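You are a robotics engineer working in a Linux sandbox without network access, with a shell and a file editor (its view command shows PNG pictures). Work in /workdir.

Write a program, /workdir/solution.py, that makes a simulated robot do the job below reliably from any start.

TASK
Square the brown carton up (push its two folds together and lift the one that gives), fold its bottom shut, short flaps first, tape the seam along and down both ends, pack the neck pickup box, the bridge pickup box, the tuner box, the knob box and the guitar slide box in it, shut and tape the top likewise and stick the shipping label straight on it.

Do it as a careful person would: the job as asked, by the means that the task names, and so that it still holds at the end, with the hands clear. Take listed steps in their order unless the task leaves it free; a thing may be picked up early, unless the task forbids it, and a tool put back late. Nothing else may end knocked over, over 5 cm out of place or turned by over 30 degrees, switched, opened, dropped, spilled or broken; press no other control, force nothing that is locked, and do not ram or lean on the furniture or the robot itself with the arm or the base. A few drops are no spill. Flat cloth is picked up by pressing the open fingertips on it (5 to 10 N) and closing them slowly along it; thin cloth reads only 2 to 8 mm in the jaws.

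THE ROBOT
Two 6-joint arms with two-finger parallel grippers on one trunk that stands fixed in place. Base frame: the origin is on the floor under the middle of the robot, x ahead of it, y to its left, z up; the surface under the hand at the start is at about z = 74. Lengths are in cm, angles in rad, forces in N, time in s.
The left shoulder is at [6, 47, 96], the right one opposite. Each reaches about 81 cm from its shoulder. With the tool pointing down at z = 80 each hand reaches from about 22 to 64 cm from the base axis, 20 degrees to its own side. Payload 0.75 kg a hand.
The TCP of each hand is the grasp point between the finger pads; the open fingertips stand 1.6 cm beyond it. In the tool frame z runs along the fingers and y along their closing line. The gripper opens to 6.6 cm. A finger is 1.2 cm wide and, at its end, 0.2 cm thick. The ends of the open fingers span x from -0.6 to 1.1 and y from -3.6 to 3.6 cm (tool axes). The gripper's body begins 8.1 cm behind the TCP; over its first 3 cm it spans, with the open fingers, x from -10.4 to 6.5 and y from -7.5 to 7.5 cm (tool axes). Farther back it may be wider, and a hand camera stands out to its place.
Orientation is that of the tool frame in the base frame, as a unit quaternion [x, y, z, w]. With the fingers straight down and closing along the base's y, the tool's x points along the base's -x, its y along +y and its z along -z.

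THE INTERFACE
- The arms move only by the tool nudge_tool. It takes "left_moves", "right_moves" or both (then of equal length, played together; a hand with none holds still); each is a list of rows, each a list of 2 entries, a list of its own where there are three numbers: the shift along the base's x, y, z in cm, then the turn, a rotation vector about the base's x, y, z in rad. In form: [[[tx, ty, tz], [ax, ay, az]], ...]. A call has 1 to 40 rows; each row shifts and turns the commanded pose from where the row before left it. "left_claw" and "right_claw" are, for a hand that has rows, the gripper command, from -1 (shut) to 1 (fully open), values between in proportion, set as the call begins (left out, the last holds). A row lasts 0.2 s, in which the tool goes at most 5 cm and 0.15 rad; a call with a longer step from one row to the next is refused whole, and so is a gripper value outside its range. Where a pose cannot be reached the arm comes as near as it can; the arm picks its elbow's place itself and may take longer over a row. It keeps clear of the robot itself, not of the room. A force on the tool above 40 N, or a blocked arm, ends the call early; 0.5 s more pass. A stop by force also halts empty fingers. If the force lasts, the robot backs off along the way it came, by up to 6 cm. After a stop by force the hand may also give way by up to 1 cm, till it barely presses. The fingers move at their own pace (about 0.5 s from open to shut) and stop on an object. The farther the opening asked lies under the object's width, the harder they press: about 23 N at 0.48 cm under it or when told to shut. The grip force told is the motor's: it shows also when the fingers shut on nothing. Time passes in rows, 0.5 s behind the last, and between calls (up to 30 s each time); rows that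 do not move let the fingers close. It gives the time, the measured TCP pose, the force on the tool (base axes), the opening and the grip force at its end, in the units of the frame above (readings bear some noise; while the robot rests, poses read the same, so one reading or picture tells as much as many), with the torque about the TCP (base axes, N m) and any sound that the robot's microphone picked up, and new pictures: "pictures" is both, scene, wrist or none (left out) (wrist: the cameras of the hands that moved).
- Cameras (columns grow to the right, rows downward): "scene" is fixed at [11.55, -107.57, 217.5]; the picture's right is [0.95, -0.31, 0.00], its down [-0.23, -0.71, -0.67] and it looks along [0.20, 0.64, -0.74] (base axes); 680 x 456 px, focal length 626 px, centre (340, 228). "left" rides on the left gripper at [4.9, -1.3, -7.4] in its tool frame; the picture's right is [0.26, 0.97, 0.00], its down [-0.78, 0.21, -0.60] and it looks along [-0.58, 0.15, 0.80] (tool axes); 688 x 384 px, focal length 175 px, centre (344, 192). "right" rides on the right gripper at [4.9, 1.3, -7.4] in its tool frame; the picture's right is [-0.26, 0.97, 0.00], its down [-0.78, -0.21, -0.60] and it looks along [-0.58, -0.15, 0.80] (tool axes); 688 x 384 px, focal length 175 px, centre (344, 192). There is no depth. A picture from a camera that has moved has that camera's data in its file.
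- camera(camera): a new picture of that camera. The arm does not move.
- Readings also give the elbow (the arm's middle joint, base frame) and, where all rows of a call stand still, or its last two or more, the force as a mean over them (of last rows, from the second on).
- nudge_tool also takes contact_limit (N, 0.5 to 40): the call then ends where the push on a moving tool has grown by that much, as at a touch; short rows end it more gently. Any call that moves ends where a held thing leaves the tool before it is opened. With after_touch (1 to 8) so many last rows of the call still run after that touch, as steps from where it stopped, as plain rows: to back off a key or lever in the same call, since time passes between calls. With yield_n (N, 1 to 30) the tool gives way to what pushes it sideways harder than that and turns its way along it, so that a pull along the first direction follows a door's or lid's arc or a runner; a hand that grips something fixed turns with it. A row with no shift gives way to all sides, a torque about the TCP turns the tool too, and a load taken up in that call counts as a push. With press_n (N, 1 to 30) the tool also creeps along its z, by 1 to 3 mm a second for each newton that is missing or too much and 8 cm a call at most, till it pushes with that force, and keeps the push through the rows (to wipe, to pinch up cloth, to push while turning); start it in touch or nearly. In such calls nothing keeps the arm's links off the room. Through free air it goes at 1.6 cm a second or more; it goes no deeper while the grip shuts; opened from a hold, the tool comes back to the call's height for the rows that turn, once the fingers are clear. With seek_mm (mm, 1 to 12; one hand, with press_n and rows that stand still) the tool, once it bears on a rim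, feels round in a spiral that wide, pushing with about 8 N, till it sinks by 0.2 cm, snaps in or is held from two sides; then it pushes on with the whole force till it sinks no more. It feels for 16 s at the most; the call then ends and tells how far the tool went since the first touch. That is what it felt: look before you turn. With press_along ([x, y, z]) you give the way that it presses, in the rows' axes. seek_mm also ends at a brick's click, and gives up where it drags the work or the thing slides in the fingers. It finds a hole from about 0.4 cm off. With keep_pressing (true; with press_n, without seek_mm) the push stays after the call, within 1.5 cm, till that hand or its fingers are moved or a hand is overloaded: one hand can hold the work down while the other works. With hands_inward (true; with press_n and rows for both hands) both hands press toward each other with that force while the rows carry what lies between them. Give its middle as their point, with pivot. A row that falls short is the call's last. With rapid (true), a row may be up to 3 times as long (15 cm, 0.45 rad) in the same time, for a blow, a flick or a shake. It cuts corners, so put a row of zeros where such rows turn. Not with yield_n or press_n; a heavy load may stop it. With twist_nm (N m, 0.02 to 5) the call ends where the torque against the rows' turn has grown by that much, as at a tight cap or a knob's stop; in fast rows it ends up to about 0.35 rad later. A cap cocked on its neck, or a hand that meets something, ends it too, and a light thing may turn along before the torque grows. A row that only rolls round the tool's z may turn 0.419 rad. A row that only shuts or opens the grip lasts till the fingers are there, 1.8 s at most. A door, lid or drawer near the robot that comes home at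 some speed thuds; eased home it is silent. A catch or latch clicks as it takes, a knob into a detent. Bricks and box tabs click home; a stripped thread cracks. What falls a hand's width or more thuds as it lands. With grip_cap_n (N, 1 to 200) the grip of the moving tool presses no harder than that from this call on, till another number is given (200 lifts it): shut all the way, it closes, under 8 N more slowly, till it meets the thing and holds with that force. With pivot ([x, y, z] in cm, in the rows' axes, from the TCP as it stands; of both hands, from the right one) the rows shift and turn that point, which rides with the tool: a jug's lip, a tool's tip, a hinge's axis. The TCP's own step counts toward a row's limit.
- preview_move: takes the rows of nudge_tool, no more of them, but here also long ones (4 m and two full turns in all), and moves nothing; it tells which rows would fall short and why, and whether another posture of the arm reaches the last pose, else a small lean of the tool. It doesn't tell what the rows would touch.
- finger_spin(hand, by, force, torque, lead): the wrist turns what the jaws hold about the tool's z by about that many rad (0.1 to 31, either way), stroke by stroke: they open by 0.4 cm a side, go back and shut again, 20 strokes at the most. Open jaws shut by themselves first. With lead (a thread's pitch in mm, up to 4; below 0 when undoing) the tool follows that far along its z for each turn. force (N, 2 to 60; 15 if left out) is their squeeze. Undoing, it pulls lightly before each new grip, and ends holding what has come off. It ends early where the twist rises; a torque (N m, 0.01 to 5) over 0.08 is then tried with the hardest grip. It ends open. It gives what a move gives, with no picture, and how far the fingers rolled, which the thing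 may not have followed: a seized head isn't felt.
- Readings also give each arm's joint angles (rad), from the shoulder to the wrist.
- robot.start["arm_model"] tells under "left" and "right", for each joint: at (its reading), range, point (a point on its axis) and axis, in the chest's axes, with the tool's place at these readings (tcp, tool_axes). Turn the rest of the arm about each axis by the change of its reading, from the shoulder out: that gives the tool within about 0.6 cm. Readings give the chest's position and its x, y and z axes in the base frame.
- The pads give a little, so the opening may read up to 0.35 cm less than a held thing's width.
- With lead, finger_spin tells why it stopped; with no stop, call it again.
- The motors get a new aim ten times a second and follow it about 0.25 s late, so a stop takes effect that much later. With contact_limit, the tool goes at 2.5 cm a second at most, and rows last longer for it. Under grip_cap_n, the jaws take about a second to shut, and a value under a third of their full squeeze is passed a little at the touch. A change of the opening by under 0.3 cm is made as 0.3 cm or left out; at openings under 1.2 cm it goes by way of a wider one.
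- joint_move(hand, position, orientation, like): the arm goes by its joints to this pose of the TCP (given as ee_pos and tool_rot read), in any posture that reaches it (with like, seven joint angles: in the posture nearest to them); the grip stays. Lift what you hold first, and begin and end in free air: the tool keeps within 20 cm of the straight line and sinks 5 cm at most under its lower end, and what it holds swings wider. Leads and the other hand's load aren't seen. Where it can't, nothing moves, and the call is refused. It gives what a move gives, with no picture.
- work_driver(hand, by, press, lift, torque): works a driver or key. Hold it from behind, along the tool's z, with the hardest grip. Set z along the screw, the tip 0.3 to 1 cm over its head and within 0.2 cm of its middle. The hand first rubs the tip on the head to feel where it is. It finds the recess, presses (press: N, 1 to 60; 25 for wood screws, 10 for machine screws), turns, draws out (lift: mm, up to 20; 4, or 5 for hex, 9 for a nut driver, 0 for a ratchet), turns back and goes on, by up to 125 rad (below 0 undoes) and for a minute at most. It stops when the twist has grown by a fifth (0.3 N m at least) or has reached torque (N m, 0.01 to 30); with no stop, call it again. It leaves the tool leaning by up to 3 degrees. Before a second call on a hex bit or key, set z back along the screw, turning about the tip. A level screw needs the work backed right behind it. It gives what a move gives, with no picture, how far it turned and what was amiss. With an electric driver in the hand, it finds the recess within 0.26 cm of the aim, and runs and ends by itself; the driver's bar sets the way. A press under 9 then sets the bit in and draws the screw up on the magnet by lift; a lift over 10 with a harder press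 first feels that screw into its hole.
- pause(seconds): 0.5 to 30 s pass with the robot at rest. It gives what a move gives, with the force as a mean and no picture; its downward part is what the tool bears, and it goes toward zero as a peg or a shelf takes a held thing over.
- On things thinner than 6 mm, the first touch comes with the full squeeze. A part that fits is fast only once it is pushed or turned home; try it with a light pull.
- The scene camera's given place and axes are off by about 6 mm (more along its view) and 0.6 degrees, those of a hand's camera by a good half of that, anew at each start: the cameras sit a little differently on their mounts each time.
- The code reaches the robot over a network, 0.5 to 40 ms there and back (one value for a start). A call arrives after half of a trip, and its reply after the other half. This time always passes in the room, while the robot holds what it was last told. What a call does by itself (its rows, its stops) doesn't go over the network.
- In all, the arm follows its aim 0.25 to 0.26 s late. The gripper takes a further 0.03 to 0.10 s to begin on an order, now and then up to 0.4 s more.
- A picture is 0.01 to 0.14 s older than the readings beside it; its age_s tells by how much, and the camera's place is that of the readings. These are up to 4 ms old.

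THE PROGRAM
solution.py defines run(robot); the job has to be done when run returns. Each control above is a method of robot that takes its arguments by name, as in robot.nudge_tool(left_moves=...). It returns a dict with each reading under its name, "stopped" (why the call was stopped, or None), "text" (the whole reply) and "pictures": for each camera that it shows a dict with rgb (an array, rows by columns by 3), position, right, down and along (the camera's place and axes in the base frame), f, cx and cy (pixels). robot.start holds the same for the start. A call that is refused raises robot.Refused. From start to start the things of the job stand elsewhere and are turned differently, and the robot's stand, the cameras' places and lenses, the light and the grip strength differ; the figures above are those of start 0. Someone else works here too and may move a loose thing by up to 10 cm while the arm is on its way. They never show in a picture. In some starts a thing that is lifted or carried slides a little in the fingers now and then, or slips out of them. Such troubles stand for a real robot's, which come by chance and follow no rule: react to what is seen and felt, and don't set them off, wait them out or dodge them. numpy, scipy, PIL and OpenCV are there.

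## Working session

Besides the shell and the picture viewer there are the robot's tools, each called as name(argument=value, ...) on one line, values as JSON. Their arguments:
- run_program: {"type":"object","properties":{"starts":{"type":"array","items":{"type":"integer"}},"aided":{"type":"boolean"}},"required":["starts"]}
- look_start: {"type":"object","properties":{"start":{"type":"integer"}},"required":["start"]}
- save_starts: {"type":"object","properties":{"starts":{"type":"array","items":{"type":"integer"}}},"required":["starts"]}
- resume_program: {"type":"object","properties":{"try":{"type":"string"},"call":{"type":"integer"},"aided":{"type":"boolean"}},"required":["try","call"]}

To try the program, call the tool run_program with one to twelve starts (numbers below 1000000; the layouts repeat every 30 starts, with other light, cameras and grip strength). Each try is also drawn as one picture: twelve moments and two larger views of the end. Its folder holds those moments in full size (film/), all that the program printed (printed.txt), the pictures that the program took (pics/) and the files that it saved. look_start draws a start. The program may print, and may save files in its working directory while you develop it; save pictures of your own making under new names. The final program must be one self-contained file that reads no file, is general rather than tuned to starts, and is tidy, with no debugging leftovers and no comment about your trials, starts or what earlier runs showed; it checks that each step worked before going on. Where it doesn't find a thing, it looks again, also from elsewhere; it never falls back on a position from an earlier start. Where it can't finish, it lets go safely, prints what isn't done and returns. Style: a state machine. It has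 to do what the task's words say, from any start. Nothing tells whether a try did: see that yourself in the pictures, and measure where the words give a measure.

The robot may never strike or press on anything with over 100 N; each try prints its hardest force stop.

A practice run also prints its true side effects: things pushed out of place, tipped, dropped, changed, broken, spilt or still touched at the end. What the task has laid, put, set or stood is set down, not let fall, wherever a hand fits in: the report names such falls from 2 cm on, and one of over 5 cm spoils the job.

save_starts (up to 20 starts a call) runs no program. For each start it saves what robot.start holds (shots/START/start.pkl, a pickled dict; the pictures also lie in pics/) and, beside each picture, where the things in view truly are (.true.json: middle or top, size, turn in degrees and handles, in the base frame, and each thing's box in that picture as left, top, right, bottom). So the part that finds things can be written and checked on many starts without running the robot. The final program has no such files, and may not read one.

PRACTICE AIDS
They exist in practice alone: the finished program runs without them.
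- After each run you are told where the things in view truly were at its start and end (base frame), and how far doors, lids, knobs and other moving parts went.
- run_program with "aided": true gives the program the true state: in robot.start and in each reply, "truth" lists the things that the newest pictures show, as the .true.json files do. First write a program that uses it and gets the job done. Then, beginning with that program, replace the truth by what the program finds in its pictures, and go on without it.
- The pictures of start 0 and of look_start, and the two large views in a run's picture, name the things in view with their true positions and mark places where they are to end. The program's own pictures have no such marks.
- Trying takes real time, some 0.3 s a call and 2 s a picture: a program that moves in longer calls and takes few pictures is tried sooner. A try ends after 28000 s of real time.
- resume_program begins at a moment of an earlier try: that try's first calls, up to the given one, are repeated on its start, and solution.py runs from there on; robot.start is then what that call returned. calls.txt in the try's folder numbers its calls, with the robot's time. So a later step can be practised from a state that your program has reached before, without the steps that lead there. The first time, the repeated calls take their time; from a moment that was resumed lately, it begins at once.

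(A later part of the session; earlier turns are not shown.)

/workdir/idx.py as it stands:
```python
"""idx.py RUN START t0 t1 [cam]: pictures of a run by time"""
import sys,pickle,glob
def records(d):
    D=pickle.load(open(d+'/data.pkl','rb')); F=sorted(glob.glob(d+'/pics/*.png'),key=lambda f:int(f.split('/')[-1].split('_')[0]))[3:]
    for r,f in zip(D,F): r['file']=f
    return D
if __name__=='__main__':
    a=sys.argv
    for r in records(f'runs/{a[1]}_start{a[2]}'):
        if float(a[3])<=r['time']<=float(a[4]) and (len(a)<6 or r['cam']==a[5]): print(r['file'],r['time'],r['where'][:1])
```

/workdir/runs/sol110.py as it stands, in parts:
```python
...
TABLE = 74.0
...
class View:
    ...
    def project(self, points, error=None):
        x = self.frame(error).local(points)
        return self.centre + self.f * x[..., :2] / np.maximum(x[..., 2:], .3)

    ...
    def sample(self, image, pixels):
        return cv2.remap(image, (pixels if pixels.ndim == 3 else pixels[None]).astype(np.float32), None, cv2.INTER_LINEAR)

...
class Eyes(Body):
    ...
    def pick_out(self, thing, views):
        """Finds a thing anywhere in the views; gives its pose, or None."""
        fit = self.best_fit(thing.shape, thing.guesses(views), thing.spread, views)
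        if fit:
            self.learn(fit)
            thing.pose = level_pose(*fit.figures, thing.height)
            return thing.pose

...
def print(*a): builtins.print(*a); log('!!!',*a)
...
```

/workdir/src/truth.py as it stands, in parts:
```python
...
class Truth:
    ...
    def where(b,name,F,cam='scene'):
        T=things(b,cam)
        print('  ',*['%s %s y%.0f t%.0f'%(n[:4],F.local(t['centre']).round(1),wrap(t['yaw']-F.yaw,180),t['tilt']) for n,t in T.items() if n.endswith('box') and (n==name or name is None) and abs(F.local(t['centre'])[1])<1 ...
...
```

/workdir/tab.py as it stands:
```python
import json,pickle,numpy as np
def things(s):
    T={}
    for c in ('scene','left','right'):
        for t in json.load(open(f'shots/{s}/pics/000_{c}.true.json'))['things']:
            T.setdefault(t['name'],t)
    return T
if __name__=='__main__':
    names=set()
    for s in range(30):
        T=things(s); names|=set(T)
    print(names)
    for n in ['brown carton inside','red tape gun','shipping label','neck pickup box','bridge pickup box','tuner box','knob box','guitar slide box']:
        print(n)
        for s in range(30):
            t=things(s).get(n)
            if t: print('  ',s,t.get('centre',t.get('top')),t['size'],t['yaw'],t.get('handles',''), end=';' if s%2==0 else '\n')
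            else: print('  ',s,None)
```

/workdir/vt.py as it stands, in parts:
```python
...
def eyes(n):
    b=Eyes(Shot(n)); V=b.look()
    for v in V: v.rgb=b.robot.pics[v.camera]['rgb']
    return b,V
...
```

```bash
cd /workdir/new && cat shut.py tape.py pack.py
```

```text
# ---------------------------------------------------------------- folding the flaps

def on_short(hand, angle, r=6., off=.5):
    """A point just outside the short flap on a hand's side when it is folded by `angle`."""
    s = SIDE[hand]
    return vec(0, s * 11.15, 4.7) + Rx(s * angle) @ vec(0, s * off, r)


def on_long(side, angle, y, r=6., off=.5):
    """A point just outside the near (-1) or far (1) long flap when it is folded by `angle`."""
    return vec(side * 8.15, y, 5.05) + Ry(-side * angle) @ vec(side * off, 0, r)


def from_end(hand, y, z, tilt=42):
    """A hand that points in from its end of the carton, with its fingertips over the seam."""
    return place((0, SIDE[hand] * y, z), tool(-90 * SIDE[hand], tilt))


def prod(hand, angle):
    """A hand on its short flap, which it follows without sliding."""
    point = on_short(hand, angle, np.interp(angle, (60, 110), (5.6, 4.7)), .2)
    return place(point, tool(-90 * SIDE[hand], np.interp(angle, (0, 70), (60, 42))))


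def fork(y, z, lean=0., gap=4., x=-6.1):
    """The left hand astride the near long flap, its inner fingertip at (x, y, z) over the short flap."""
    return place((x, y, z), Ry(lean) @ tool(-90, 42), (.25, gap / 2, 1.6))


class Folding(Squaring):
    def fold_shorts(self, deepest):
        """Folds both short flaps in, and leaves the right hand holding its flap down."""
        box = self.see_carton()
        first = min(self.carton.upper[:2]) - 22
        self.travel(92, **{h: box @ (prod(h, first) + (0, SIDE[h] * 2.5, 4)) for h in HANDS}, left_claw=claw(4), right_claw=claw(4))
        self.move(**{h: box @ prod(h, first) for h in HANDS})
        box = self.see_carton()
        self.move(**{h: [box @ prod(h, a) for a in np.linspace(first, deepest, 10)] for h in HANDS}, step=.8, free=False)
        self.move(left=[box @ from_end('left', 7.5, 9), box @ from_end('left', 14, 9.5)], step=1.5)
        self.move(left=box @ fork(14, 9, 0, 6.6), right=box @ from_end('right', 7.4, 4.1, 46), left_claw=1, right_claw=-1, free=False)

    def fold_longs(self, low):
        """Folds the left short flap down again and both long flaps over the short ones."""
        longs = self.carton.upper[2:]
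        box = self.see_carton(flaps=(56, 95, *longs), loaded=['right'])
        forks = lambda *steps: [box @ fork(*step) for step in steps]
        self.reach(left=forks((14, 9, 0, 6.6)))
        self.move(left=forks((7.3, 8.5, 0, 6.6), (7.3, low, 0, 6.6)), step=.9, free=False)
        self.move(left=forks((7.3, low)), step=.7, free=False, left_claw=claw(4))
        self.move(left=forks((7.3, low, 15, 3), (7.3, low, 28, 3)), turn=.06, free=False, left_claw=claw(3))
        self.move(left=forks((7.6, 4.2, 38, 1.4, -6.3), (8.2, 4.9, 50, 1.4, -6.3)), turn=.05, step=.6, free=False, left_claw=claw(1.4))
        self.grip(left=0)
        self.press('left', 12, keep=True, rows=5)
        self.move(right=[box @ from_end('right', 7, 8), box @ from_end('right', 12, 16)], step=1.5)
        box = self.see_carton('scene', 'right', flaps=(90, 86, 50, longs[1]))

        def far(angle, off=.5, r=7., out=0):
            return box @ place(on_long(1, angle, -min(1.5, angle / 20) - 5.8 * out, r, off), tool(75 + 15 * out, 46 + 3 * out))
        self.move(right=[far(0, 4.5) + shift for shift in ((-3, -9, 5), (0, -5, 3), (0, -2, -1))])
        self.move(right=[far(a) for a in (0, 15, 30, 45, 57)], step=.6, free=False)
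        leaning = self.left.pose
        self.move(left=place(leaning(TIP) + UP * .5, rot(box.R[:, 1] * np.radians(-30)) @ leaning.R), turn=.06, free=False)
        box = self.see_carton(flaps=(88, 87, 20, 52), loaded=HANDS)
        self.move(right=[far(a, r=5.5, out=1) for a in (58, 76, 92)], step=.7, free=False)
        self.press('right', 11, keep=True, rows=6)
        out = back_off(self.left.goal, 3)
        self.grip(left=3, wait=5)
        self.move(left=[out, out + box.R[:, 1] * 5], step=.8)
        box = self.see_carton(flaps=(90, 90, 18, 90), loaded=['right'])
        near = lambda angle, off=.5, r=6.8: box @ place(on_long(-1, angle, 3, r, off), tool(-90, 44))
        self.move(left=[near(0, 2.5) + box.R[:, 1] * 12, near(0, 2.5)], left_claw=-1)
        self.move(left=[near(a) for a in (10, 25, 45)] + [near(a, r=6.5) for a in (60, 78, 96)], step=.6, free=False)
        self.press('left', 6, rows=5)
        self.move(left=[near(70), near(40), near(40) + vec(0, 12, 3)], right=[far(70, out=1), far(40, out=1), far(40, out=1) + vec(0, -7, 3)])
        self.see_carton(flaps=(88, 88, 49, 49), survey=True)

    def splay(self):
        """Bends all four upper flaps outward, so that they stay out of the way."""
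        box = self.carton.frame
        short = lambda h, a, up=0: box @ place(on_short(h, a, 6, -.6) + (-1.5, 0, up), tool(0, 5))
        for h in HANDS:
            self.swing(h, short(h, 0, 6) + box.R[:, 1] * SIDE[h] * 3, 1, **{h + '_claw': -1})
        box = self.see_carton()
        self.reach(**{h: [short(h, 14, 5), short(h, 14)] for h in HANDS})
        self.move(**{h: [short(h, a) for a in (0, -20, -40, -60, -85)] for h in HANDS}, step=.8, free=False)
        self.move(**{h: [short(h, -50, 1), short(h, -20, 5)] for h in HANDS}, step=1.5)
        box = self.see_carton(flaps=(-35, -35, 0, 0))
        ways = {'left': (-1, tool(-90, 42)), 'right': (1, tool(75, 46))}
        long = lambda h, a, up=0: box @ place(on_long(ways[h][0], a, -.8 * (h == 'right') * (a < -10), 6.3, -.6) + UP * up, ways[h][1])
        self.reach(**{h: [long(h, 12, 6), long(h, 12)] for h in HANDS})
        self.move(**{h: [long(h, a) for a in (0, -20, -40, -60, -80, -100 - 8 * (h == 'right'))] for h in HANDS}, step=.8, free=False)
        self.move(**{h: [long(h, -60, 1), long(h, -40, 7)] for h in HANDS}, step=1.5)
        self.see_carton(flaps=(-35, -35, -45, -45), survey=True)
        self.rest()

    def gather(self):
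        """Brings the splayed long flaps back nearly upright."""
        box = self.see_carton()

        def under(x, y, z):
            far = place((x + np.interp(x, (9, 15), (.8, 0)), y, z), tool(np.interp(x, (9, 15), (78, 66)), 44))
            return {'left': box @ place((-x, max(y, -7), z), tool(-90, 30)), 'right': box @ far}
        both = lambda *steps: {h: [under(*step)[h] for step in steps] for h in HANDS}
        self.travel(92, **under(17, -12, 12.5), left_claw=-1, right_claw=-1)
        self.move(**both((17, -12, 8.3)))
        self.move(**both((15, -8.5, 8.3), (11.5, -7, 10), (8.2, -6, 11)), step=.8, free=False)
        self.move(**both((13, -6.5, 11), (13, -6.5, 15)), step=1.5)
        self.travel(95, **{h: box @ from_end(h, 19, 16) for h in HANDS})
        self.carton.upper[2:] = -15


# ---------------------------------------------------------------- carrying the carton

def clasp(hand, out=0., z=3.3, lean=16):
    """A hand whose pads' ends bear on an end wall, in the carton's frame."""
    return place((0, SIDE[hand] * (LONG / 2 + out), z), tool(-90 * SIDE[hand], 90 - lean))


class Carrying(Folding):
    SQUEEZE = 1.8

    def close_in(self, pair, left_width):
        """Clasps the carton; `pair(frame, out)` gives the poses of the hands that far off its end walls."""
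        for h, pose in pair(self.carton.frame, 2.5).items():
            self.swing(h, pose + UP * 7, -SIDE[h], **{h + '_claw': claw(left_width if h == 'left' else 6.6)})
        self.move(**pair(self.carton.frame, 2.5))
        box = self.see_carton()
        self.reach(**pair(box, 1.5))
        self.move(**pair(box, -self.SQUEEZE), step=.6, free=False)
        return box

    def open_out(self):
        box = self.carton.frame
        self.move(**{h: self.arm[h].goal + box.R[:, 1] * SIDE[h] * 3.8 + UP * .5 for h in HANDS}, step=.6)
        box = self.see_carton()
        self.move(**{h: box @ clasp(h, 4, 15) for h in HANDS})

    def shift(self, to):
        """Carries the carton to another place."""
        lift, rest = (2.5, 0) if self.carton.on_skirt else (1.2, .8)
        both = lambda *frames: {h: [f @ clasp(h, -self.SQUEEZE) for f in frames] for h in HANDS}
        start = self.close_in(lambda frame, out: {h: frame @ clasp(h, out) for h in HANDS}, 6.6)
        end = to + UP * (start.p[2] - TABLE)
        self.move(**both(start + UP * lift), step=.6, free=False)
        self.move(**both(*[start.toward(end, t) + UP * lift for t in np.linspace(0, 1, 6)]), step=1, turn=.06, free=False)
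        self.move(**both(end + UP * rest), step=.5, free=False)
        self.carton.frame = end
        self.open_out()

    def flip(self, to):
        """Turns the carton over about its length and sets it down on its taped bottom."""
        def pair(frame, out=-self.SQUEEZE, angle=0):
            turn = Ry(180 - angle)
            left = clasp('left', out, 0, np.interp(angle, (0, 180), (9, 14))) + turn @ vec(0, 0, 3)
            right = Pose(R=turn) @ clasp('right', out, 1.3, np.interp(angle, (0, 90, 180), (-16, -6, 16)))
            return {'left': frame @ left, 'right': frame @ right}
        both = lambda *steps: {h: [pair(frame, angle=angle)[h] for frame, angle in steps] for h in HANDS}
        start, end = self.close_in(lambda frame, out: pair(frame + UP * .4, out), 0), to + UP * (ON_BOTTOM - .6)
        a, b = (frame + UP * (TABLE + 18 - frame.p[2]) for frame in (start, end))
        self.move(**both((a, 0)), step=.8, free=False)
        self.move(**both(*[(a.toward(b, t), 0) for t in np.linspace(0, 1, 6)]), step=1.2, turn=.06, free=False)
        self.move(**both(*[(b, angle) for angle in np.linspace(0, 180, 13)]), turn=.07, free=False)
        self.move(**both((end + UP * 2.5, 180)), step=1, free=False)
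        self.move(**both((end, 180)), step=.4, free=False)
        self.carton = Carton(to + UP * ON_BOTTOM, (0, 0, 0, 0), (90, 90, 90, 90))
        self.open_out()


# ---------------------------------------------------------------- taping

STATION = level_pose(42, -15.5, 36)
ROLLER = vec(14, -5, 0)


def upright_gun(y, z, lean):
    """The gun with its roller over the seam, its handle leaning `lean` degrees towards +y."""
    return place((0, y, z), Rx(-lean) @ np.array([[0, 0, -1], [0, -1, 0], [-1, 0, 0.]]), ROLLER)


class Taping(Carrying):
    def hold_shut(self):
        """Holds both long flaps down with the open left hand."""
        span = lambda z: self.carton.frame @ place((0, 5, z), tool(-90, 38))
        self.swing('left', span(14) + self.carton.frame.R[:, 1] * 10, 1, left_claw=1)
        self.move(left=span(12))
        self.see_carton('scene', 'left')
        self.reach(left=span(11))
        self.move(left=span(5.3), step=.7, free=False)
        self.press('left', 14, keep=True, rows=6)
        self.see_carton('scene', 'left', flaps=(90, 90, 90, 90), loaded=['left'])

    def sight_roller(self):
        """Finds how the gun lies in the hand and the carton under it."""
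        carton, held, pivot = self.carton, self.right.pose @ self.grasp.inv(), self.grasp.p
        gun = lambda f: held @ amended(Pose(), f[:6], pivot)
        shape = lambda f: np.vstack([posed(self.gun.faces, gun(f)), carton.shape(f[6:])])
        spread = np.r_[.5, .3, .4, 2, 4, 2, carton.spread(.6, (0, 0, 2, 2))]
        fit = self.best_fit(shape, [np.r_[np.zeros(6), carton.figures()]], spread, self.look(loaded=HANDS))
        if not fit:
            raise Failed('the tape gun is not to be seen in the hand')
        self.learn(fit)
        carton.adopt(fit.figures[6:])
        self.grasp = gun(fit.figures).inv() @ self.right.pose

    def run_tape(self):
        """Rolls the tape up one end, along the seam and down the other end."""
        at = lambda *where: self.carton.frame @ upright_gun(*where) @ self.grasp
        height = lambda: self.carton.frame.local((self.right.pose @ self.grasp.inv())(ROLLER))[2]
        go = lambda *steps, **how: self.move(right=[at(*step) for step in steps], holding=True, **how)
        roll = lambda where, along=-UP, **how: self.rub('right', at(*where), 5, along, holding=True, **{'step': .3, **how})
        ahead = self.carton.frame.R[:, 1]
        self.move(right=self.right.goal + UP * 15, holding=True)
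        self.swing('right', at(-18, 9, -45), 1, holding=True)
        self.sight_roller()
        self.reach(right=at(-15.5, .3, -52), holding=True)
        self.sight_roller()
        self.reach(right=at(-13.6, .3, -52), holding=True)
        self.press('right', 6, ahead)
        roll((-12.6, 4, -52), ahead)
        go((-13, 6.8, -48), (-11.8, 7.6, -35), (-9.5, 7.4, -15), step=.5, turn=.05)
        self.sight_roller()
        go((-9.3, 7, -15), step=.5)
        self.press('right', 5, rows=8)
        roll((-2.5, 6.4, -15))
        self.make_way()
        roll((3, 6.4, -12))
        roll((8.5, 6.4, 8))
        top = height()
        for y in np.arange(10, 14.1, .6):
            roll((y, height(), 10), step=.2, wait=2)
            if height() < top - .4:
                break
        go((13.2, 6.6, 20), (13.9, 6, 40), (14, 4.8, 58), step=.5, turn=.05)
        go((13.4, 4.3, 58), step=.4)
        self.press('right', 5, -ahead)
        roll((12.6, -1, 58), -ahead)
        go((15.5, -.5, 54), (16, 11, 35), step=1)
        go((5, 11, 0), (-18, 10, -45))

    def make_way(self):
        """Moves the left hand off the seam, to hold the carton by the far flap."""
        box, span = self.carton.frame, self.left.goal
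        hold = lambda: self.carton.frame @ place((4.9, 7.5, 5.3), tool(-140, 54))
        self.move(left=[span + UP * 2, span + box.R @ vec(3, 4, 3), hold() + box.R @ vec(1, 1, 2.5)], left_claw=-1)
        self.sight_roller()
        self.reach(left=hold() + UP * 1.2)
        self.press('left', 14, keep=True)

    def tape_seam(self):
        self.hold_shut()
        self.rest('right')
        self.take_gun((38,), 180, PARK)
        self.run_tape()
        self.move(left=[self.left.goal + UP * 4, self.left.goal + vec(-4, 14, 6)])
        self.swing('right', PARK @ self.grasp + UP * 22, 1, holding=True)
        self.lay_gun(PARK)

    def tape_cover(self):
        """The shares of the seam and of the upper part of either end wall on which tape shows."""
        self.travel(100, **{h: self.carton.frame @ from_end(h, 20, 6, 15) for h in HANDS}, left_claw=1, right_claw=1)
        box = self.see_carton(flaps=(90, 90, 90, 90))
        self.move(**{h: box @ from_end(h, 20, 16, 15) for h in HANDS})
        stretches = [(np.linspace((0, -10.3, 5.3), (0, 10.3, 5.3), 20), UP)]
        stretches += [(np.linspace((0, s * 11.3, 4.4), (0, s * 11.3, 2.2), 6), vec(0, s, 0)) for s in (1, -1)]
        shares = []
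        for line, normal in stretches:
            seen, taped = np.zeros((2, len(line)), bool)
            for view in self.views:
                if unit(box.local(view.frame().p) - line.mean(0)) @ normal > .25:
                    warmth = view.warmth(box(line + np.outer((-.6, .6, -5.5, 5.5), (1, 0, 0))[:, None]))
                    card = warmth[2:][np.isfinite(warmth[2:])]
                    lead = warmth[:2].min(0) - (np.median(card) if len(card) else np.nan)
                    seen, taped = seen | np.isfinite(lead), taped | (lead > .12)
            shares.append(taped.sum() / max(seen.sum(), 1))
        return shares


# ---------------------------------------------------------------- packing and labelling

FLOOR = -4.5
FINAL = level_pose(42, 10, 20)
LABEL_X = -3.6


def nip(y, z, lean):
    """The left hand with its fingers closing upright, pointing along +y and `lean` degrees down."""
    return place((0, y, z), tool(90, 90 - lean, 90))


class Packing(Taping):
    def pack(self, item):
        hand, (under, down, end), (_, width, height) = item.hand, item.berth, item.size
        self.pick(item)
        if self.grasp.R[2, 2] > -np.cos(np.radians(28)):
            self.set_down(item, self.free_spot(item, 20))
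            self.pick(item)

        def at(y, lean, up):
            return self.carton.frame @ Pose((1, y, FLOOR + under + height - .1 + up), Rx(-SIDE[hand] * lean) @ tool(0, PITCH))
        above = at(SIDE[hand] * 3.5, 4, 15.5 - under)
        self.travel(93.5, **{hand: above}, holding=True)
        self.see_carton('scene', hand)
        self.reach(**{hand: [at(*down, 8 - under), at(*down, 4.5 - under / 2)]}, holding=True)
        self.move(**{hand: [at(*down, 1), at(*end, 1)]}, step=.6, free=False, holding=True)
        self.press(hand, 5, rows=6)
        self.grip(**{hand: width + .8})
        self.load = item.pose = None
        self.move(**{hand: [at(*end, 2.5), at(end[0] * .6, end[1], 8 - under), above]}, step=1.5)

    def peel_label(self):
        hover = lambda pose: (self.swing('left', pose @ nip(-9, 6, 25), -1, left_claw=claw(3)), self.reach(left=pose @ nip(-8, .5, 12)))
        self.find(self.label, 'right')
        label = self.close_on(self.label, hover, 'left')
        self.reach(left=[label @ nip(-7, 0, 12), label @ nip(-4.1, 0, 12)], step=.8)
        self.grip(left=0, wait=6)
        self.move(left=label @ nip(-5.5, .5, 12), step=.4, free=False)
        self.move(left=label @ nip(-9, 2, 12), step=.6, free=False)
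        self.move(left=label @ nip(-13, 7, 12), step=1, free=False)

    def stick_label(self):
        box = self.see_carton('scene', 'right')

        def arc(angle):
            a = np.radians(angle)
            return box @ Pose((LABEL_X, 0, 5.2), Rz(180)) @ nip(5.7 - 9.85 * np.cos(a), 9.85 * np.sin(a), 22)
        dab = lambda x, y, z=5.4: box @ place((LABEL_X + x, y, z), tool(75, 40))
        self.move(left=self.left.goal + UP * 4)
        self.swing('left', arc(38) + UP * 3, -1)
        self.reach(left=arc(38) + UP)
        box = self.see_carton('scene', 'left')
        self.reach(left=arc(38) + UP)
        self.move(left=[arc(a) for a in (30, 18, 10, 4)], step=.6)
        self.travel(92, right=dab(0, -3, 7), right_claw=-1)
        self.press('right', 8, keep=True)
        self.move(left=arc(4) + UP * .5, left_claw=claw(1.2), wait=5)
        self.move(left=arc(4) + UP * .6 + box.R[:, 1] * 4, step=.6)
        prop = lambda y, z: box @ Pose((LABEL_X, 0, 0), Rz(180)) @ nip(-y, z, 22)
        self.move(left=[prop(13.5, 7), prop(13.5, 3.3), prop(11.1, 3.3)], step=1, free=False)
        self.rub('right', dab(0, 5), 6, step=.5)
        for x in (-2.4, 2.4):
            self.move(right=[self.right.goal + UP * 1.2, dab(x, -4.8, 6.4)])
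            self.press('right', 6, rows=6)
            self.rub('right', dab(x, 5), 6, step=.7)
        self.move(right=[dab(0, 4, 8), dab(0, -10, 14)], left=[prop(14, 4), prop(15, 16)])
```

```bash
cd /workdir/new && cat job.py dev.py; cat ../t_wall.py; cat ../vt.py
```

```text
# ---------------------------------------------------------------- the state machine

class Job(Packing):
    """Each state does one step, checks it and gives the next state; a step that fails is let go of and tried again."""
    STATES = ('survey', 'park_gun', 'clear_bench', 'bring_to_bench', 'square_up', 'stand_carton', 'fold_bottom', 'tape_bottom',
              'turn_over', 'open_top', 'pack_boxes', 'fold_top', 'tape_top', 'put_label', 'return_gun', 'done')
    TRIES = 4

    def __init__(self, robot):
        super().__init__(robot)
        self.state, self.failures, self.gun_home = self.STATES[0], Counter(), None

    def work(self):
        while self.state != 'done':
            try:
                self.state = getattr(self, self.state)() or self.STATES[self.STATES.index(self.state) + 1]
            except (Failed, self.robot.Refused) as why:
                print('%s: %s' % (self.state, why))
                self.failures[self.state] += 1
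                self.let_go(why)
                if self.failures[self.state] == self.TRIES:
                    print('Not done:', ', '.join(self.STATES[self.STATES.index(self.state):-1]))
                    return

    def let_go(self, why):
        """Sets down what is held, and takes the hands up and away."""
        load, self.load = self.load, None
        for arm in self.arm.values():
            arm.reset()
        steps = [load] if load and not isinstance(why, Slipped) else []
        steps.append(lambda: self.grip(**{h: min(6.6, arm.width + 1.5) for h, arm in self.arm.items()}))
        steps += [lambda h=h: self.move(**{h: back_off(self.arm[h].goal, 5)}, step=1) for h in HANDS]
        for step in steps + [lambda h=h: self.rest(h) for h in HANDS]:
            with suppress(Failed, self.robot.Refused):
                step()

    def survey(self):
        self.travel(95, **VANTAGES[0], left_claw=1, right_claw=1)
        views = self.look('right')
        self.rest('right')
        views += self.look('scene', 'left')
        for thing in [self.flat, self.gun, self.label] + self.items:
            if not self.pick_out(thing, views):
                self.find(thing, *HANDS)
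        self.gun_home = self.gun.pose

    def park_gun(self):
        self.move_gun(PARK)

    def clear_bench(self):
        for item in self.items:
            inner = {'left': 19, 'right': 30.5}[item.hand]
            if (item.corners(item.pose)[:, 1] * SIDE[item.hand]).min() < inner:
                self.move_aside(item, inner + 5)
            elif clearance(self.fold_points(self.fold_place()), item.boxes()) < .6:
                self.move_aside(item, max(inner + 5, abs(item.pose.p[1]) + 3))

    def bring_to_bench(self):
        shift, turn = self.find(self.flat, *HANDS).gap(BENCH)
        if shift > 2 or turn > .09:
            self.carry_flat()
        shift, turn = self.flat.pose.gap(BENCH)
        if shift > 2.5 or turn > .11:
            raise Failed('the flat carton did not come to the bench')

    def square_up(self):
        if self.failures['square_up'] and self.see_tube(3, 45, 75, 90) > 80:
            return
        self.pin_flat((.52, .4, .65)[self.failures['square_up'] % 3])
        if not self.lift_fold():
            raise Failed('the fold did not give')

    def stand_carton(self):
        self.stand_up()

    def fold_bottom(self):
        self.fold_shorts(107)
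        self.fold_longs(3.6)
        self.check_folded()

    def check_folded(self):
        if self.carton.upper[:2].min() < 72 or self.carton.upper[2:].min() < 30:
            raise Failed('the flaps are not folded in')

    def tape_bottom(self):
        if self.see_carton().gap(STATION + UP * (self.carton.frame.p[2] - TABLE))[0] > 3.5:
            self.shift(STATION)
        self.tape_seam()
        if min(self.tape_cover()) < .8:
            raise Failed('the tape does not cover the seam and both ends')

    def turn_over(self):
        self.flip(MIDDLE + (-1, 0, 0))

    def open_top(self):
        self.splay()

    def pack_boxes(self):
        for item in self.items:
            if item.pose:
                other = HANDS[item.hand == 'left']
                if self.arm[other].goal.gap(REST[other])[0] > 5:
                    self.rest(other)
                self.pack(item)
        self.rest('right')

    def fold_top(self):
        self.gather()
        self.fold_shorts(103)
        self.fold_longs(3.9)
        self.check_folded()

    def tape_top(self):
        self.tape_bottom()

    def put_label(self):
        if self.see_carton().gap(FINAL + UP * ON_BOTTOM)[0] > 3.5:
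            self.shift(FINAL)
            self.rest('right')
        self.peel_label()
        self.stick_label()
        self.rest()

    def return_gun(self):
        self.move_gun(self.gun_home)


def run(robot):
    Job(robot).work()

# ======== dev harness: logs only
import builtins,pickle,traceback,time,base64,zlib,sys
DEVLINE=sys._getframe().f_lineno
MOCK=globals().get('MOCK',False); STOP=globals().get('STOP','done'); RESUME=globals().get('RESUME')
np.set_printoptions(precision=1,suppress=True,linewidth=200,legacy='1.25')
_LOG=open('log.txt','w'); _TR=open('trace.txt','w'); REC=[]; LESSONS=[]; STATES={}; TRUTH={}; FRESH={}
def log(*a): builtins.print(*a,file=_LOG); _LOG.flush(); trace(*a)
def trace(*a): builtins.print(*a,file=_TR); _TR.flush()
def print(*a): builtins.print(*a); log('!!!',*a)
def caller(n=2):
    fs=[f for f in traceback.extract_stack() if 'solution' in f.filename and f.lineno<DEVLINE and f.name not in SKIP]
    return '>'.join(f'{f.name}:{f.lineno}' for f in fs[-n:])
SKIP={'work','run','nudge','move','reach','travel','swing','sweep','grip','press','rub','feel','clamp','look','<lambda>','best_fit','learn','pick_out','spot','see_carton','see_tube','<listcomp>'}
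PARTS={'front bottom flap':((0,-5.05,-8.15),(-1,0,0)),'front top flap':((0,5.05,-8.15),(1,0,0)),'back bottom flap':((0,-5.05,8.15),(1,0,0)),'back top flap':((0,5.05,8.15),(-1,0,0)),
 'right bottom flap':((11.15,-4.7,0),(0,0,-1)),'right top flap':((11.15,4.7,0),(0,0,1)),'left bottom flap':((-11.15,-4.7,0),(0,0,1)),'left top flap':((-11.15,4.7,0),(0,0,-1)),
 'right wall':((11.15,0,0),(0,-1,0)),'left wall':((-11.15,0,0),(0,-1,0)),'back wall':((0,0,8.15),(0,-1,0))}
def true_box(T):
    wl=[T['brown carton '+n]['now'] if n!='back wall' else 180-T['brown carton '+n]['now'] for n in ('right wall','left wall','back wall') if 'brown carton '+n in T]
    if not wl: return None
    th=wl[0]; s,c=np.sin(np.radians(th)),np.cos(np.radians(th)); M=np.array([[1,0,c],[0,1,0],[0,0,s]]); A=[];B=[];a=[];bb=[]
    for n,(p,ax) in PARTS.items():
        t=T.get('brown carton '+n)
        if t: A.append(M@p+(0,0,.15*c*(1 if n.split()[0] in('left','back') else -1)));B.append(t['centre' if 'wall' in n else 'pivot']);a.append(M@ax);bb.append(t['axis'])
    if len(A)<3: return None
    A,B,a,bb=(np.array(x,float) for x in (A,B,a,bb))
    R=Rotation.align_vectors(np.vstack([B-B.mean(0),bb*8]),np.vstack([A-A.mean(0),a*8]))[0].as_matrix(); K=Pose(B.mean(0)-R@A.mean(0),R)
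    v=R[:,1]; end='top' if v[2]>0 else 'bottom'; names=('left','right','back','front') if end=='top' else ('left','right','front','back')
    fl=' '.join('%.0f'%T[k]['now'] if (k:='brown carton %s %s flap'%(n,end)) in T else '?' for n in names)
    tilt=np.degrees(np.arccos(min(1,np.abs(R[2]).max())))
    return K,th,'%s y%.1f t%.0f w%.0f [%s]'%(K.p,wrap(heading(R[:,0])+90,180),tilt,th,fl)
class Spy:
    def __init__(s,robot): s.r=robot; s.start=robot.start; s.Refused=robot.Refused; s.n=0; s.pic=2; s.job=None; s.note(robot.start)
    def note(s,o):
        for t in o.get('truth') or []: TRUTH[t['name']]=FRESH[t['name']]=t
    def __getattr__(s,name):
        def call(**k):
            s.n+=1
            if name!='camera': FRESH.clear()
            o=getattr(s.r,name)(**k); s.note(o)
            if not MOCK: REC.append((name,{a:b for a,b in o.items() if a not in('pictures','arm_model')},{c:{a:b for a,b in p.items() if a!='rgb'} for c,p in (o.get('pictures') or {}).items()} if name=='camera' else None,caller()))
            if name=='camera': s.pic+=1; return o
            extra=[l for l in o.get('text','').split('\n') if l and not l.startswith(('left_','right_','time_s','chest','left joints','right joints','truth','stopped','picture','stops so'))]
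            if o.get('stopped'): log('STOP',s.n,caller(),o['stopped'][:110])
            if extra: log('  TXT',s.n,caller(1),str(extra)[:200])
            b=s.job
            if b:
                b.take(o); F=b.carton.frame if b.carton else Pose(); hs=[h for h in HANDS if h+'_moves' in k or k.get('hand')==h]; tb=true_box(FRESH)
                trace(s.n,'%.0f'%o['time_s'],caller(),'P%d'%k['press_n'] if 'press_n' in k else '',*['%s%s>%s F%s w%.1f'%(h[0],F.local(b.arm[h].pose(TIP)),b.arm[h].goal(TIP)-b.arm[h].pose(TIP),b.arm[h].force.round().astype(int),b.arm[h].width) for h in hs],tb[2] if tb else '')
            return o
        return call
_bf=Eyes.best_fit
def best_fit(b,shape,guesses,spread,views):
    t0=time.process_time(); fits=[Fit(shape,g,spread,views,b.errors) for g in guesses]; own=getattr(shape,'__self__',None)
    _F=globals()['Fit']; it=iter(fits); globals()['Fit']=lambda *a,**k:next(it)
    try: fit=_bf(b,shape,guesses,spread,views)
    finally: globals()['Fit']=_F
    f=fit or max(fits,key=lambda f:f.merit,default=None); head='%s #%d p%d %s'%(caller(1),b.robot.n,b.robot.pic,''.join(v.camera[0] for v in views))
    if not f: log('see',head,'no guess'); return fit
    x=f.figures; tb=true_box(FRESH); head+=' %sq%.2f/%d m%.0f z%.0f'%('' if fit else 'REJECT ',f.quality,f.count,f.merit,f.z@f.z)
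    if isinstance(own,Thing) and own is not b.flat:
        t=FRESH.get('red tape gun' if own is b.gun else own.name)
        log('see',head,own.name[:6],x,'d%s %.0f t%.0f z%.1f'%(x[:2]-t['centre'][:2],wrap(x[2]-t['yaw'],180),t['tilt'],t['centre'][2]-TABLE-own.height) if t else '')
    elif len(x)<5:
        P=tb and tb[0](-8.15*np.cos(np.radians(tb[1])),0,-8.15*np.sin(np.radians(tb[1])))
        log('see',head,'tube',x,'d%s %.1f true w%.0f z%.1f'%(x[:2]-P[:2],wrap(x[2]-heading(tb[0].R[:,0])),tb[1],P[2]-TABLE) if tb else '')
    else:
        c=x[-13:]; log('see',head,*(['gun',x[:6]] if len(x)>13 else []),'box',c[:3],'w%.0f'%c[4],c[5:9].round().astype(int),*(['d%s %.1f'%(c[:2]-tb[0].p[:2],wrap(c[2]-heading(tb[0].R[:,0])-90,180)),'| true',tb[2][tb[2].index(' t')+1:],'z%.1f'%(tb[0].p[2]-c[3])] if tb else []))
    if globals().get('ONFIT'): ONFIT(b,f,head)
    return fit
Eyes.best_fit=best_fit
_learn=Errors.learn
class Site:
    def __init__(s,site,unrest): s.site,s.unrest=site,unrest
def learn(e,views,H,g): LESSONS.append(([(v.site,v.unrest) for v in views],H,g)); _learn(e,views,H,g)
Errors.learn=learn
def plain(x): return {k:((v.p,v.R) if isinstance(v,Pose) else v) for k,v in x.items()}
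def snapshot(b):
    P=lambda p:p and (p.p,p.R)
    return dict(state=b.state,lessons=len(LESSONS),tints=dict(b.tints),poses=[P(t.pose) for t in [b.flat,b.gun,b.label]+b.items],home=P(b.gun_home),
      carton=b.carton and (P(b.carton.frame),b.carton.upper.copy(),b.carton.lower.copy()),arms={h:(a.aim,a.sent,a.side) for h,a in b.arm.items()},call=b.robot.n)
def restore(b,S,L):
    P=lambda p:p and Pose(*p)
    for sites,H,g in L: b.errors.learn([Site(*x) for x in sites],H,g)
    b.state,b.tints,b.gun_home=S['state'],S['tints'],P(S['home']); b.robot.n=S['call']
    for t,p in zip([b.flat,b.gun,b.label]+b.items,S['poses']): t.pose=P(p)
    if S['carton']: b.carton=Carton(P(S['carton'][0]),*S['carton'][1:])
    for h,x in S['arms'].items(): b.arm[h].aim,b.arm[h].sent,b.arm[h].side=x
_tc=Job.tape_cover
def tape_cover(b):
    r=_tc(b); log('tape cover',b.robot.n,np.array(r)*100); return [1]
Job.tape_cover=tape_cover
class Halt(BaseException): pass
def staged(name):
    inner=getattr(Job,name)
    def state(b):
        if b.state!=name: return inner(b)
        STATES[b.robot.n]=snapshot(b); log('=====',name,'call',b.robot.n,'t',b.reply['time_s'],'cpu %.0f'%time.process_time())
        if name==STOP: raise Halt
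        try: return inner(b)
        except Failed as e:
            if not MOCK and not globals().get('REPLAY'):
                for c in CAMERAS: b.robot.camera(camera=c)
                tb=true_box(FRESH); log('   at failure p%d'%b.robot.pic,tb and tb[2],[f'{f.name}:{f.lineno}' for f in traceback.extract_tb(e.__traceback__)][1:])
            elif globals().get('REPLAY'):
                for c in CAMERAS: b.robot.camera(camera=c)
            if sum(b.failures.values())>=globals().get('GIVEUP',4): log('!!! giving up:',e); raise Halt
            raise
    setattr(Job,name,state)
for _n in Job.STATES[:-1]: staged(_n)
def run(robot):
    spy=Spy(robot); b=Job(spy); spy.job=b
    if RESUME: restore(b,*pickle.loads(zlib.decompress(base64.b64decode(RESUME))))
    if globals().get('SETUP'): SETUP(b)
    try: b.work()
    except Halt: pass
    except Exception: log('CRASH',traceback.format_exc()); builtins.print('CRASH',traceback.format_exc()[-400:])
    finally:
        log('END',b.state,b.reply['time_s'],'cpu %.0f'%time.process_time(),dict(b.failures)); builtins.print('END',b.state,dict(b.failures))
        if not MOCK and not globals().get('REPLAY'): pickle.dump(dict(rec=REC,lessons=LESSONS,states=STATES,start={k:v for k,v in robot.start.items()},resume=RESUME),open('data.pkl','wb'))
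from vt import *
def left_edge(views):
    best=[]
    xs=np.arange(30,76,1.5); ys=np.arange(52,82,.25); total=0
    for v in views:
        rows=[]
        for a in np.arange(-12,12.1,1):
            P=np.stack(np.broadcast_arrays(xs,ys[:,None]+(xs-45)*np.tan(np.radians(a)),TABLE),-1); px=v.project(P)
            light=np.where((v.sample(v.open,px)>.99)&(v.frame().local(P)[...,2]>1),v.sample(v.shade,px).mean(-1),np.nan)
            drop=np.nan_to_num(np.clip(light[:-4]-light[4:],-.1,.15)*(light[:-4]>-.55))
            rows.append(drop.mean(1))
        total=total+np.array(rows)
    i,j=np.unravel_index(total.argmax(),total.shape)
    return ys[j+2],i-12,total.max()
if __name__=='__main__':
  for n in range(30):
    b,V=eyes(n); T=true_things(n); far=max((t['centre'][1],k[:4]) for k,t in T.items() if 'box' in k)
    print(n,*['%.1f %d %.2f |'%left_edge(v) for v in ([V[2]],[V[0]])],far,end='   ' if n%2==0 else '\n')
"""dev: offline perception bench"""
import os
os.environ['OPENBLAS_NUM_THREADS']='1'
import pickle,time,sys
from PIL import Image
from idx import records
from tab import things as true_things
for f in ('core','see','things','eyes'): exec(compile(open(f'/workdir/new/{f}.py').read(),f,'exec'))
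cv2.setNumThreads(1)
np.set_printoptions(precision=2,suppress=True,linewidth=170,legacy='1.25')
_t=open('/workdir/old/src_v1/truth.py').read(); exec(_t[_t.index('PARTS='):_t.index('def panels')])
_t=open('/workdir/old/vt.py').read(); exec(_t[_t.index('def true_carton'):])
class Shot:
    def __init__(s,n): s.start=pickle.load(open(f'/workdir/shots/{n}/start.pkl','rb')); s.pics=dict(s.start['pictures'])
    def camera(s,camera): return dict(pictures=s.pics)
def eyes(n):
    b=Eyes(Shot(n)); V=b.look()
    for v in V: v.rgb=b.robot.pics[v.camera]['rgb']
    return b,V
def view_of(b,r,**k):
    w=' '.join(r['where'])
    for h,(p,R,width) in r['hands'].items():
        b.arm[h].q=b.arm[h].solve(Pose(p,R),vec(0,0,0,0,-1 if h=='left' and any(k in w for k in ('shift','flip','stick','peel')) else 1,0)); b.arm[h].width=width
    c=r['cam']; b.robot.pics[c]=dict(r['pic'],rgb=np.array(Image.open(r['file']).convert('RGB')))
    v=b.look(c,**k)[0]; v.rgb=b.robot.pics[c]['rgb']; v.name=r['file'].split('/')[-1]; return v
```

```bash
cd /workdir && ls runs | tail -15; ls shots | tr '\n' ' '; python3 - <<'E'
from PIL import Image
import glob
ims=[]
for n in (6,8,19,13,14,16):
    f=glob.glob(f'shots/{n}/pics/*scene.png')[0]
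    ims.append(Image.open(f).convert('RGB').crop((100,0,560,300)))
W=Image.new('RGB',(460*3,600))
for i,im in enumerate(ims): W.paste(im,(460*(i%3),300*(i//3)))
W.save('pics/v.png')
E
```

```text
109_start3
109_start7
110_start1
110_start10
110_start13
110_start16
110_start19
110_start2
110_start29
110_start4
110_start5
110_start6
110_start8
110_start9
sol110.py
0 1 10 11 12 13 14 15 16 17 18 19 2 20 21 22 23 24 25 26 27 28 29 3 4 5 6 7 8 9 
```

View /workdir/pics/v.png

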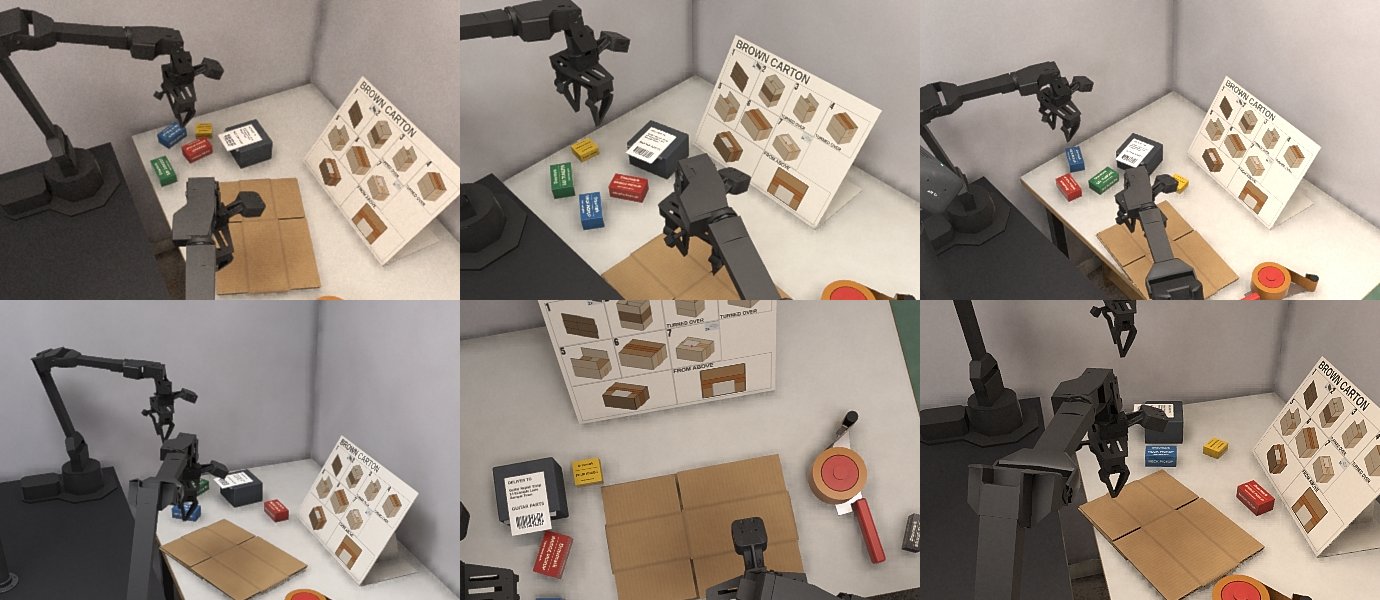

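```bash
cd /workdir && cat > t_wall.py <<'E'
from vt import *
def profile(v):
    spots=np.stack(np.broadcast_arrays(np.arange(30,76,1.),np.arange(52,82,.25)[:,None],TABLE),-1); px=v.project(spots)
    shade=np.where((v.sample(v.open,px)>.99)[...,None],v.sample(v.shade,px),np.nan)
    drop=shade[:-6]-shade[6:]; table=shade[:-6].mean(-1)>-.6
    return np.nan_to_num(np.clip(drop[...,1]+2*(drop[...,1]-drop[...,2]),-.1,.15)*table).mean(1)
if __name__=='__main__':
  ys=np.arange(52,82,.25)[3:-3]
  for n in range(30):
    b,V=eyes(n); T=true_things(n); far=max((t['centre'][1],k[:4]) for k,t in T.items() if 'box' in k)
    for t in [b.flat,b.label]+b.items: b.pick_out(t,V)
    P=[profile(v) for v in (V[2],V[0])]; P.append(sum(P))
    print(n,*['%.1f %.2f |'%(ys[p.argmax()],p.max()) for p in P],far,end='   ' if n%2==0 else '\n',flush=True)
E
time python3 t_wall.py
```

```text
0 60.8 0.15 | 61.0 0.06 | 61.0 0.21 | (52.9, 'knob')   1 62.2 0.14 | 62.8 0.11 | 62.8 0.24 | (53.3, 'brid')
2 61.0 0.15 | 61.0 0.09 | 61.0 0.24 | (52.9, 'knob')   3 61.0 0.11 | 61.0 0.07 | 61.0 0.18 | (52.0, 'knob')
4 61.5 0.15 | 61.8 0.11 | 61.8 0.26 | (50.3, 'knob')   5 67.2 0.15 | 67.5 0.08 | 67.5 0.23 | (55.2, 'knob')
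6 72.0 0.12 | 71.8 0.07 | 72.0 0.19 | (64.0, 'neck')   7 61.2 0.09 | 61.2 0.10 | 61.2 0.20 | (52.6, 'knob')
8 67.5 0.13 | 67.2 0.08 | 67.5 0.21 | (60.3, 'knob')   9 61.5 0.07 | 61.0 0.10 | 61.5 0.17 | (52.0, 'neck')
10 61.5 0.10 | 61.5 0.08 | 61.5 0.19 | (54.3, 'tune')   11 62.0 0.13 | 61.5 0.07 | 62.0 0.20 | (54.5, 'knob')
12 67.0 0.11 | 67.2 0.07 | 67.2 0.17 | (57.6, 'knob')   13 62.0 0.05 | 60.8 0.09 | 61.8 0.14 | (54.3, 'knob')
14 65.5 0.05 | 65.5 0.08 | 65.5 0.13 | (53.4, 'tune')   15 60.8 0.12 | 60.5 0.10 | 60.8 0.23 | (53.9, 'tune')
16 61.8 0.05 | 62.0 0.09 | 62.0 0.14 | (52.9, 'tune')   17 62.0 0.11 | 61.2 0.10 | 61.2 0.21 | (50.9, 'knob')
18 62.2 0.15 | 62.8 0.08 | 62.8 0.23 | (49.7, 'knob')   19 61.8 0.13 | 61.8 0.11 | 61.8 0.24 | (54.4, 'neck')
20 66.2 0.14 | 66.8 0.09 | 66.5 0.22 | (59.7, 'tune')   21 63.0 0.12 | 62.5 0.06 | 62.5 0.18 | (52.2, 'knob')
22 61.2 0.15 | 61.2 0.09 | 61.2 0.23 | (53.4, 'knob')   23 67.0 0.08 | 66.5 0.11 | 67.0 0.19 | (57.3, 'tune')
24 62.8 0.12 | 62.0 0.08 | 62.8 0.20 | (54.0, 'neck')   25 60.5 0.08 | 60.8 0.08 | 60.8 0.16 | (52.8, 'knob')
26 60.8 0.11 | 60.8 0.12 | 60.8 0.23 | (51.5, 'knob')   27 66.8 0.10 | 66.8 0.07 | 66.8 0.18 | (59.8, 'tune')
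28 62.2 0.14 | 61.5 0.09 | 62.2 0.23 | (51.5, 'tune')   29 61.5 0.13 | 61.2 0.09 | 61.2 0.22 | (53.0, 'knob')
real	0m43.593s
user	0m43.473s
sys	0m0.072s
```

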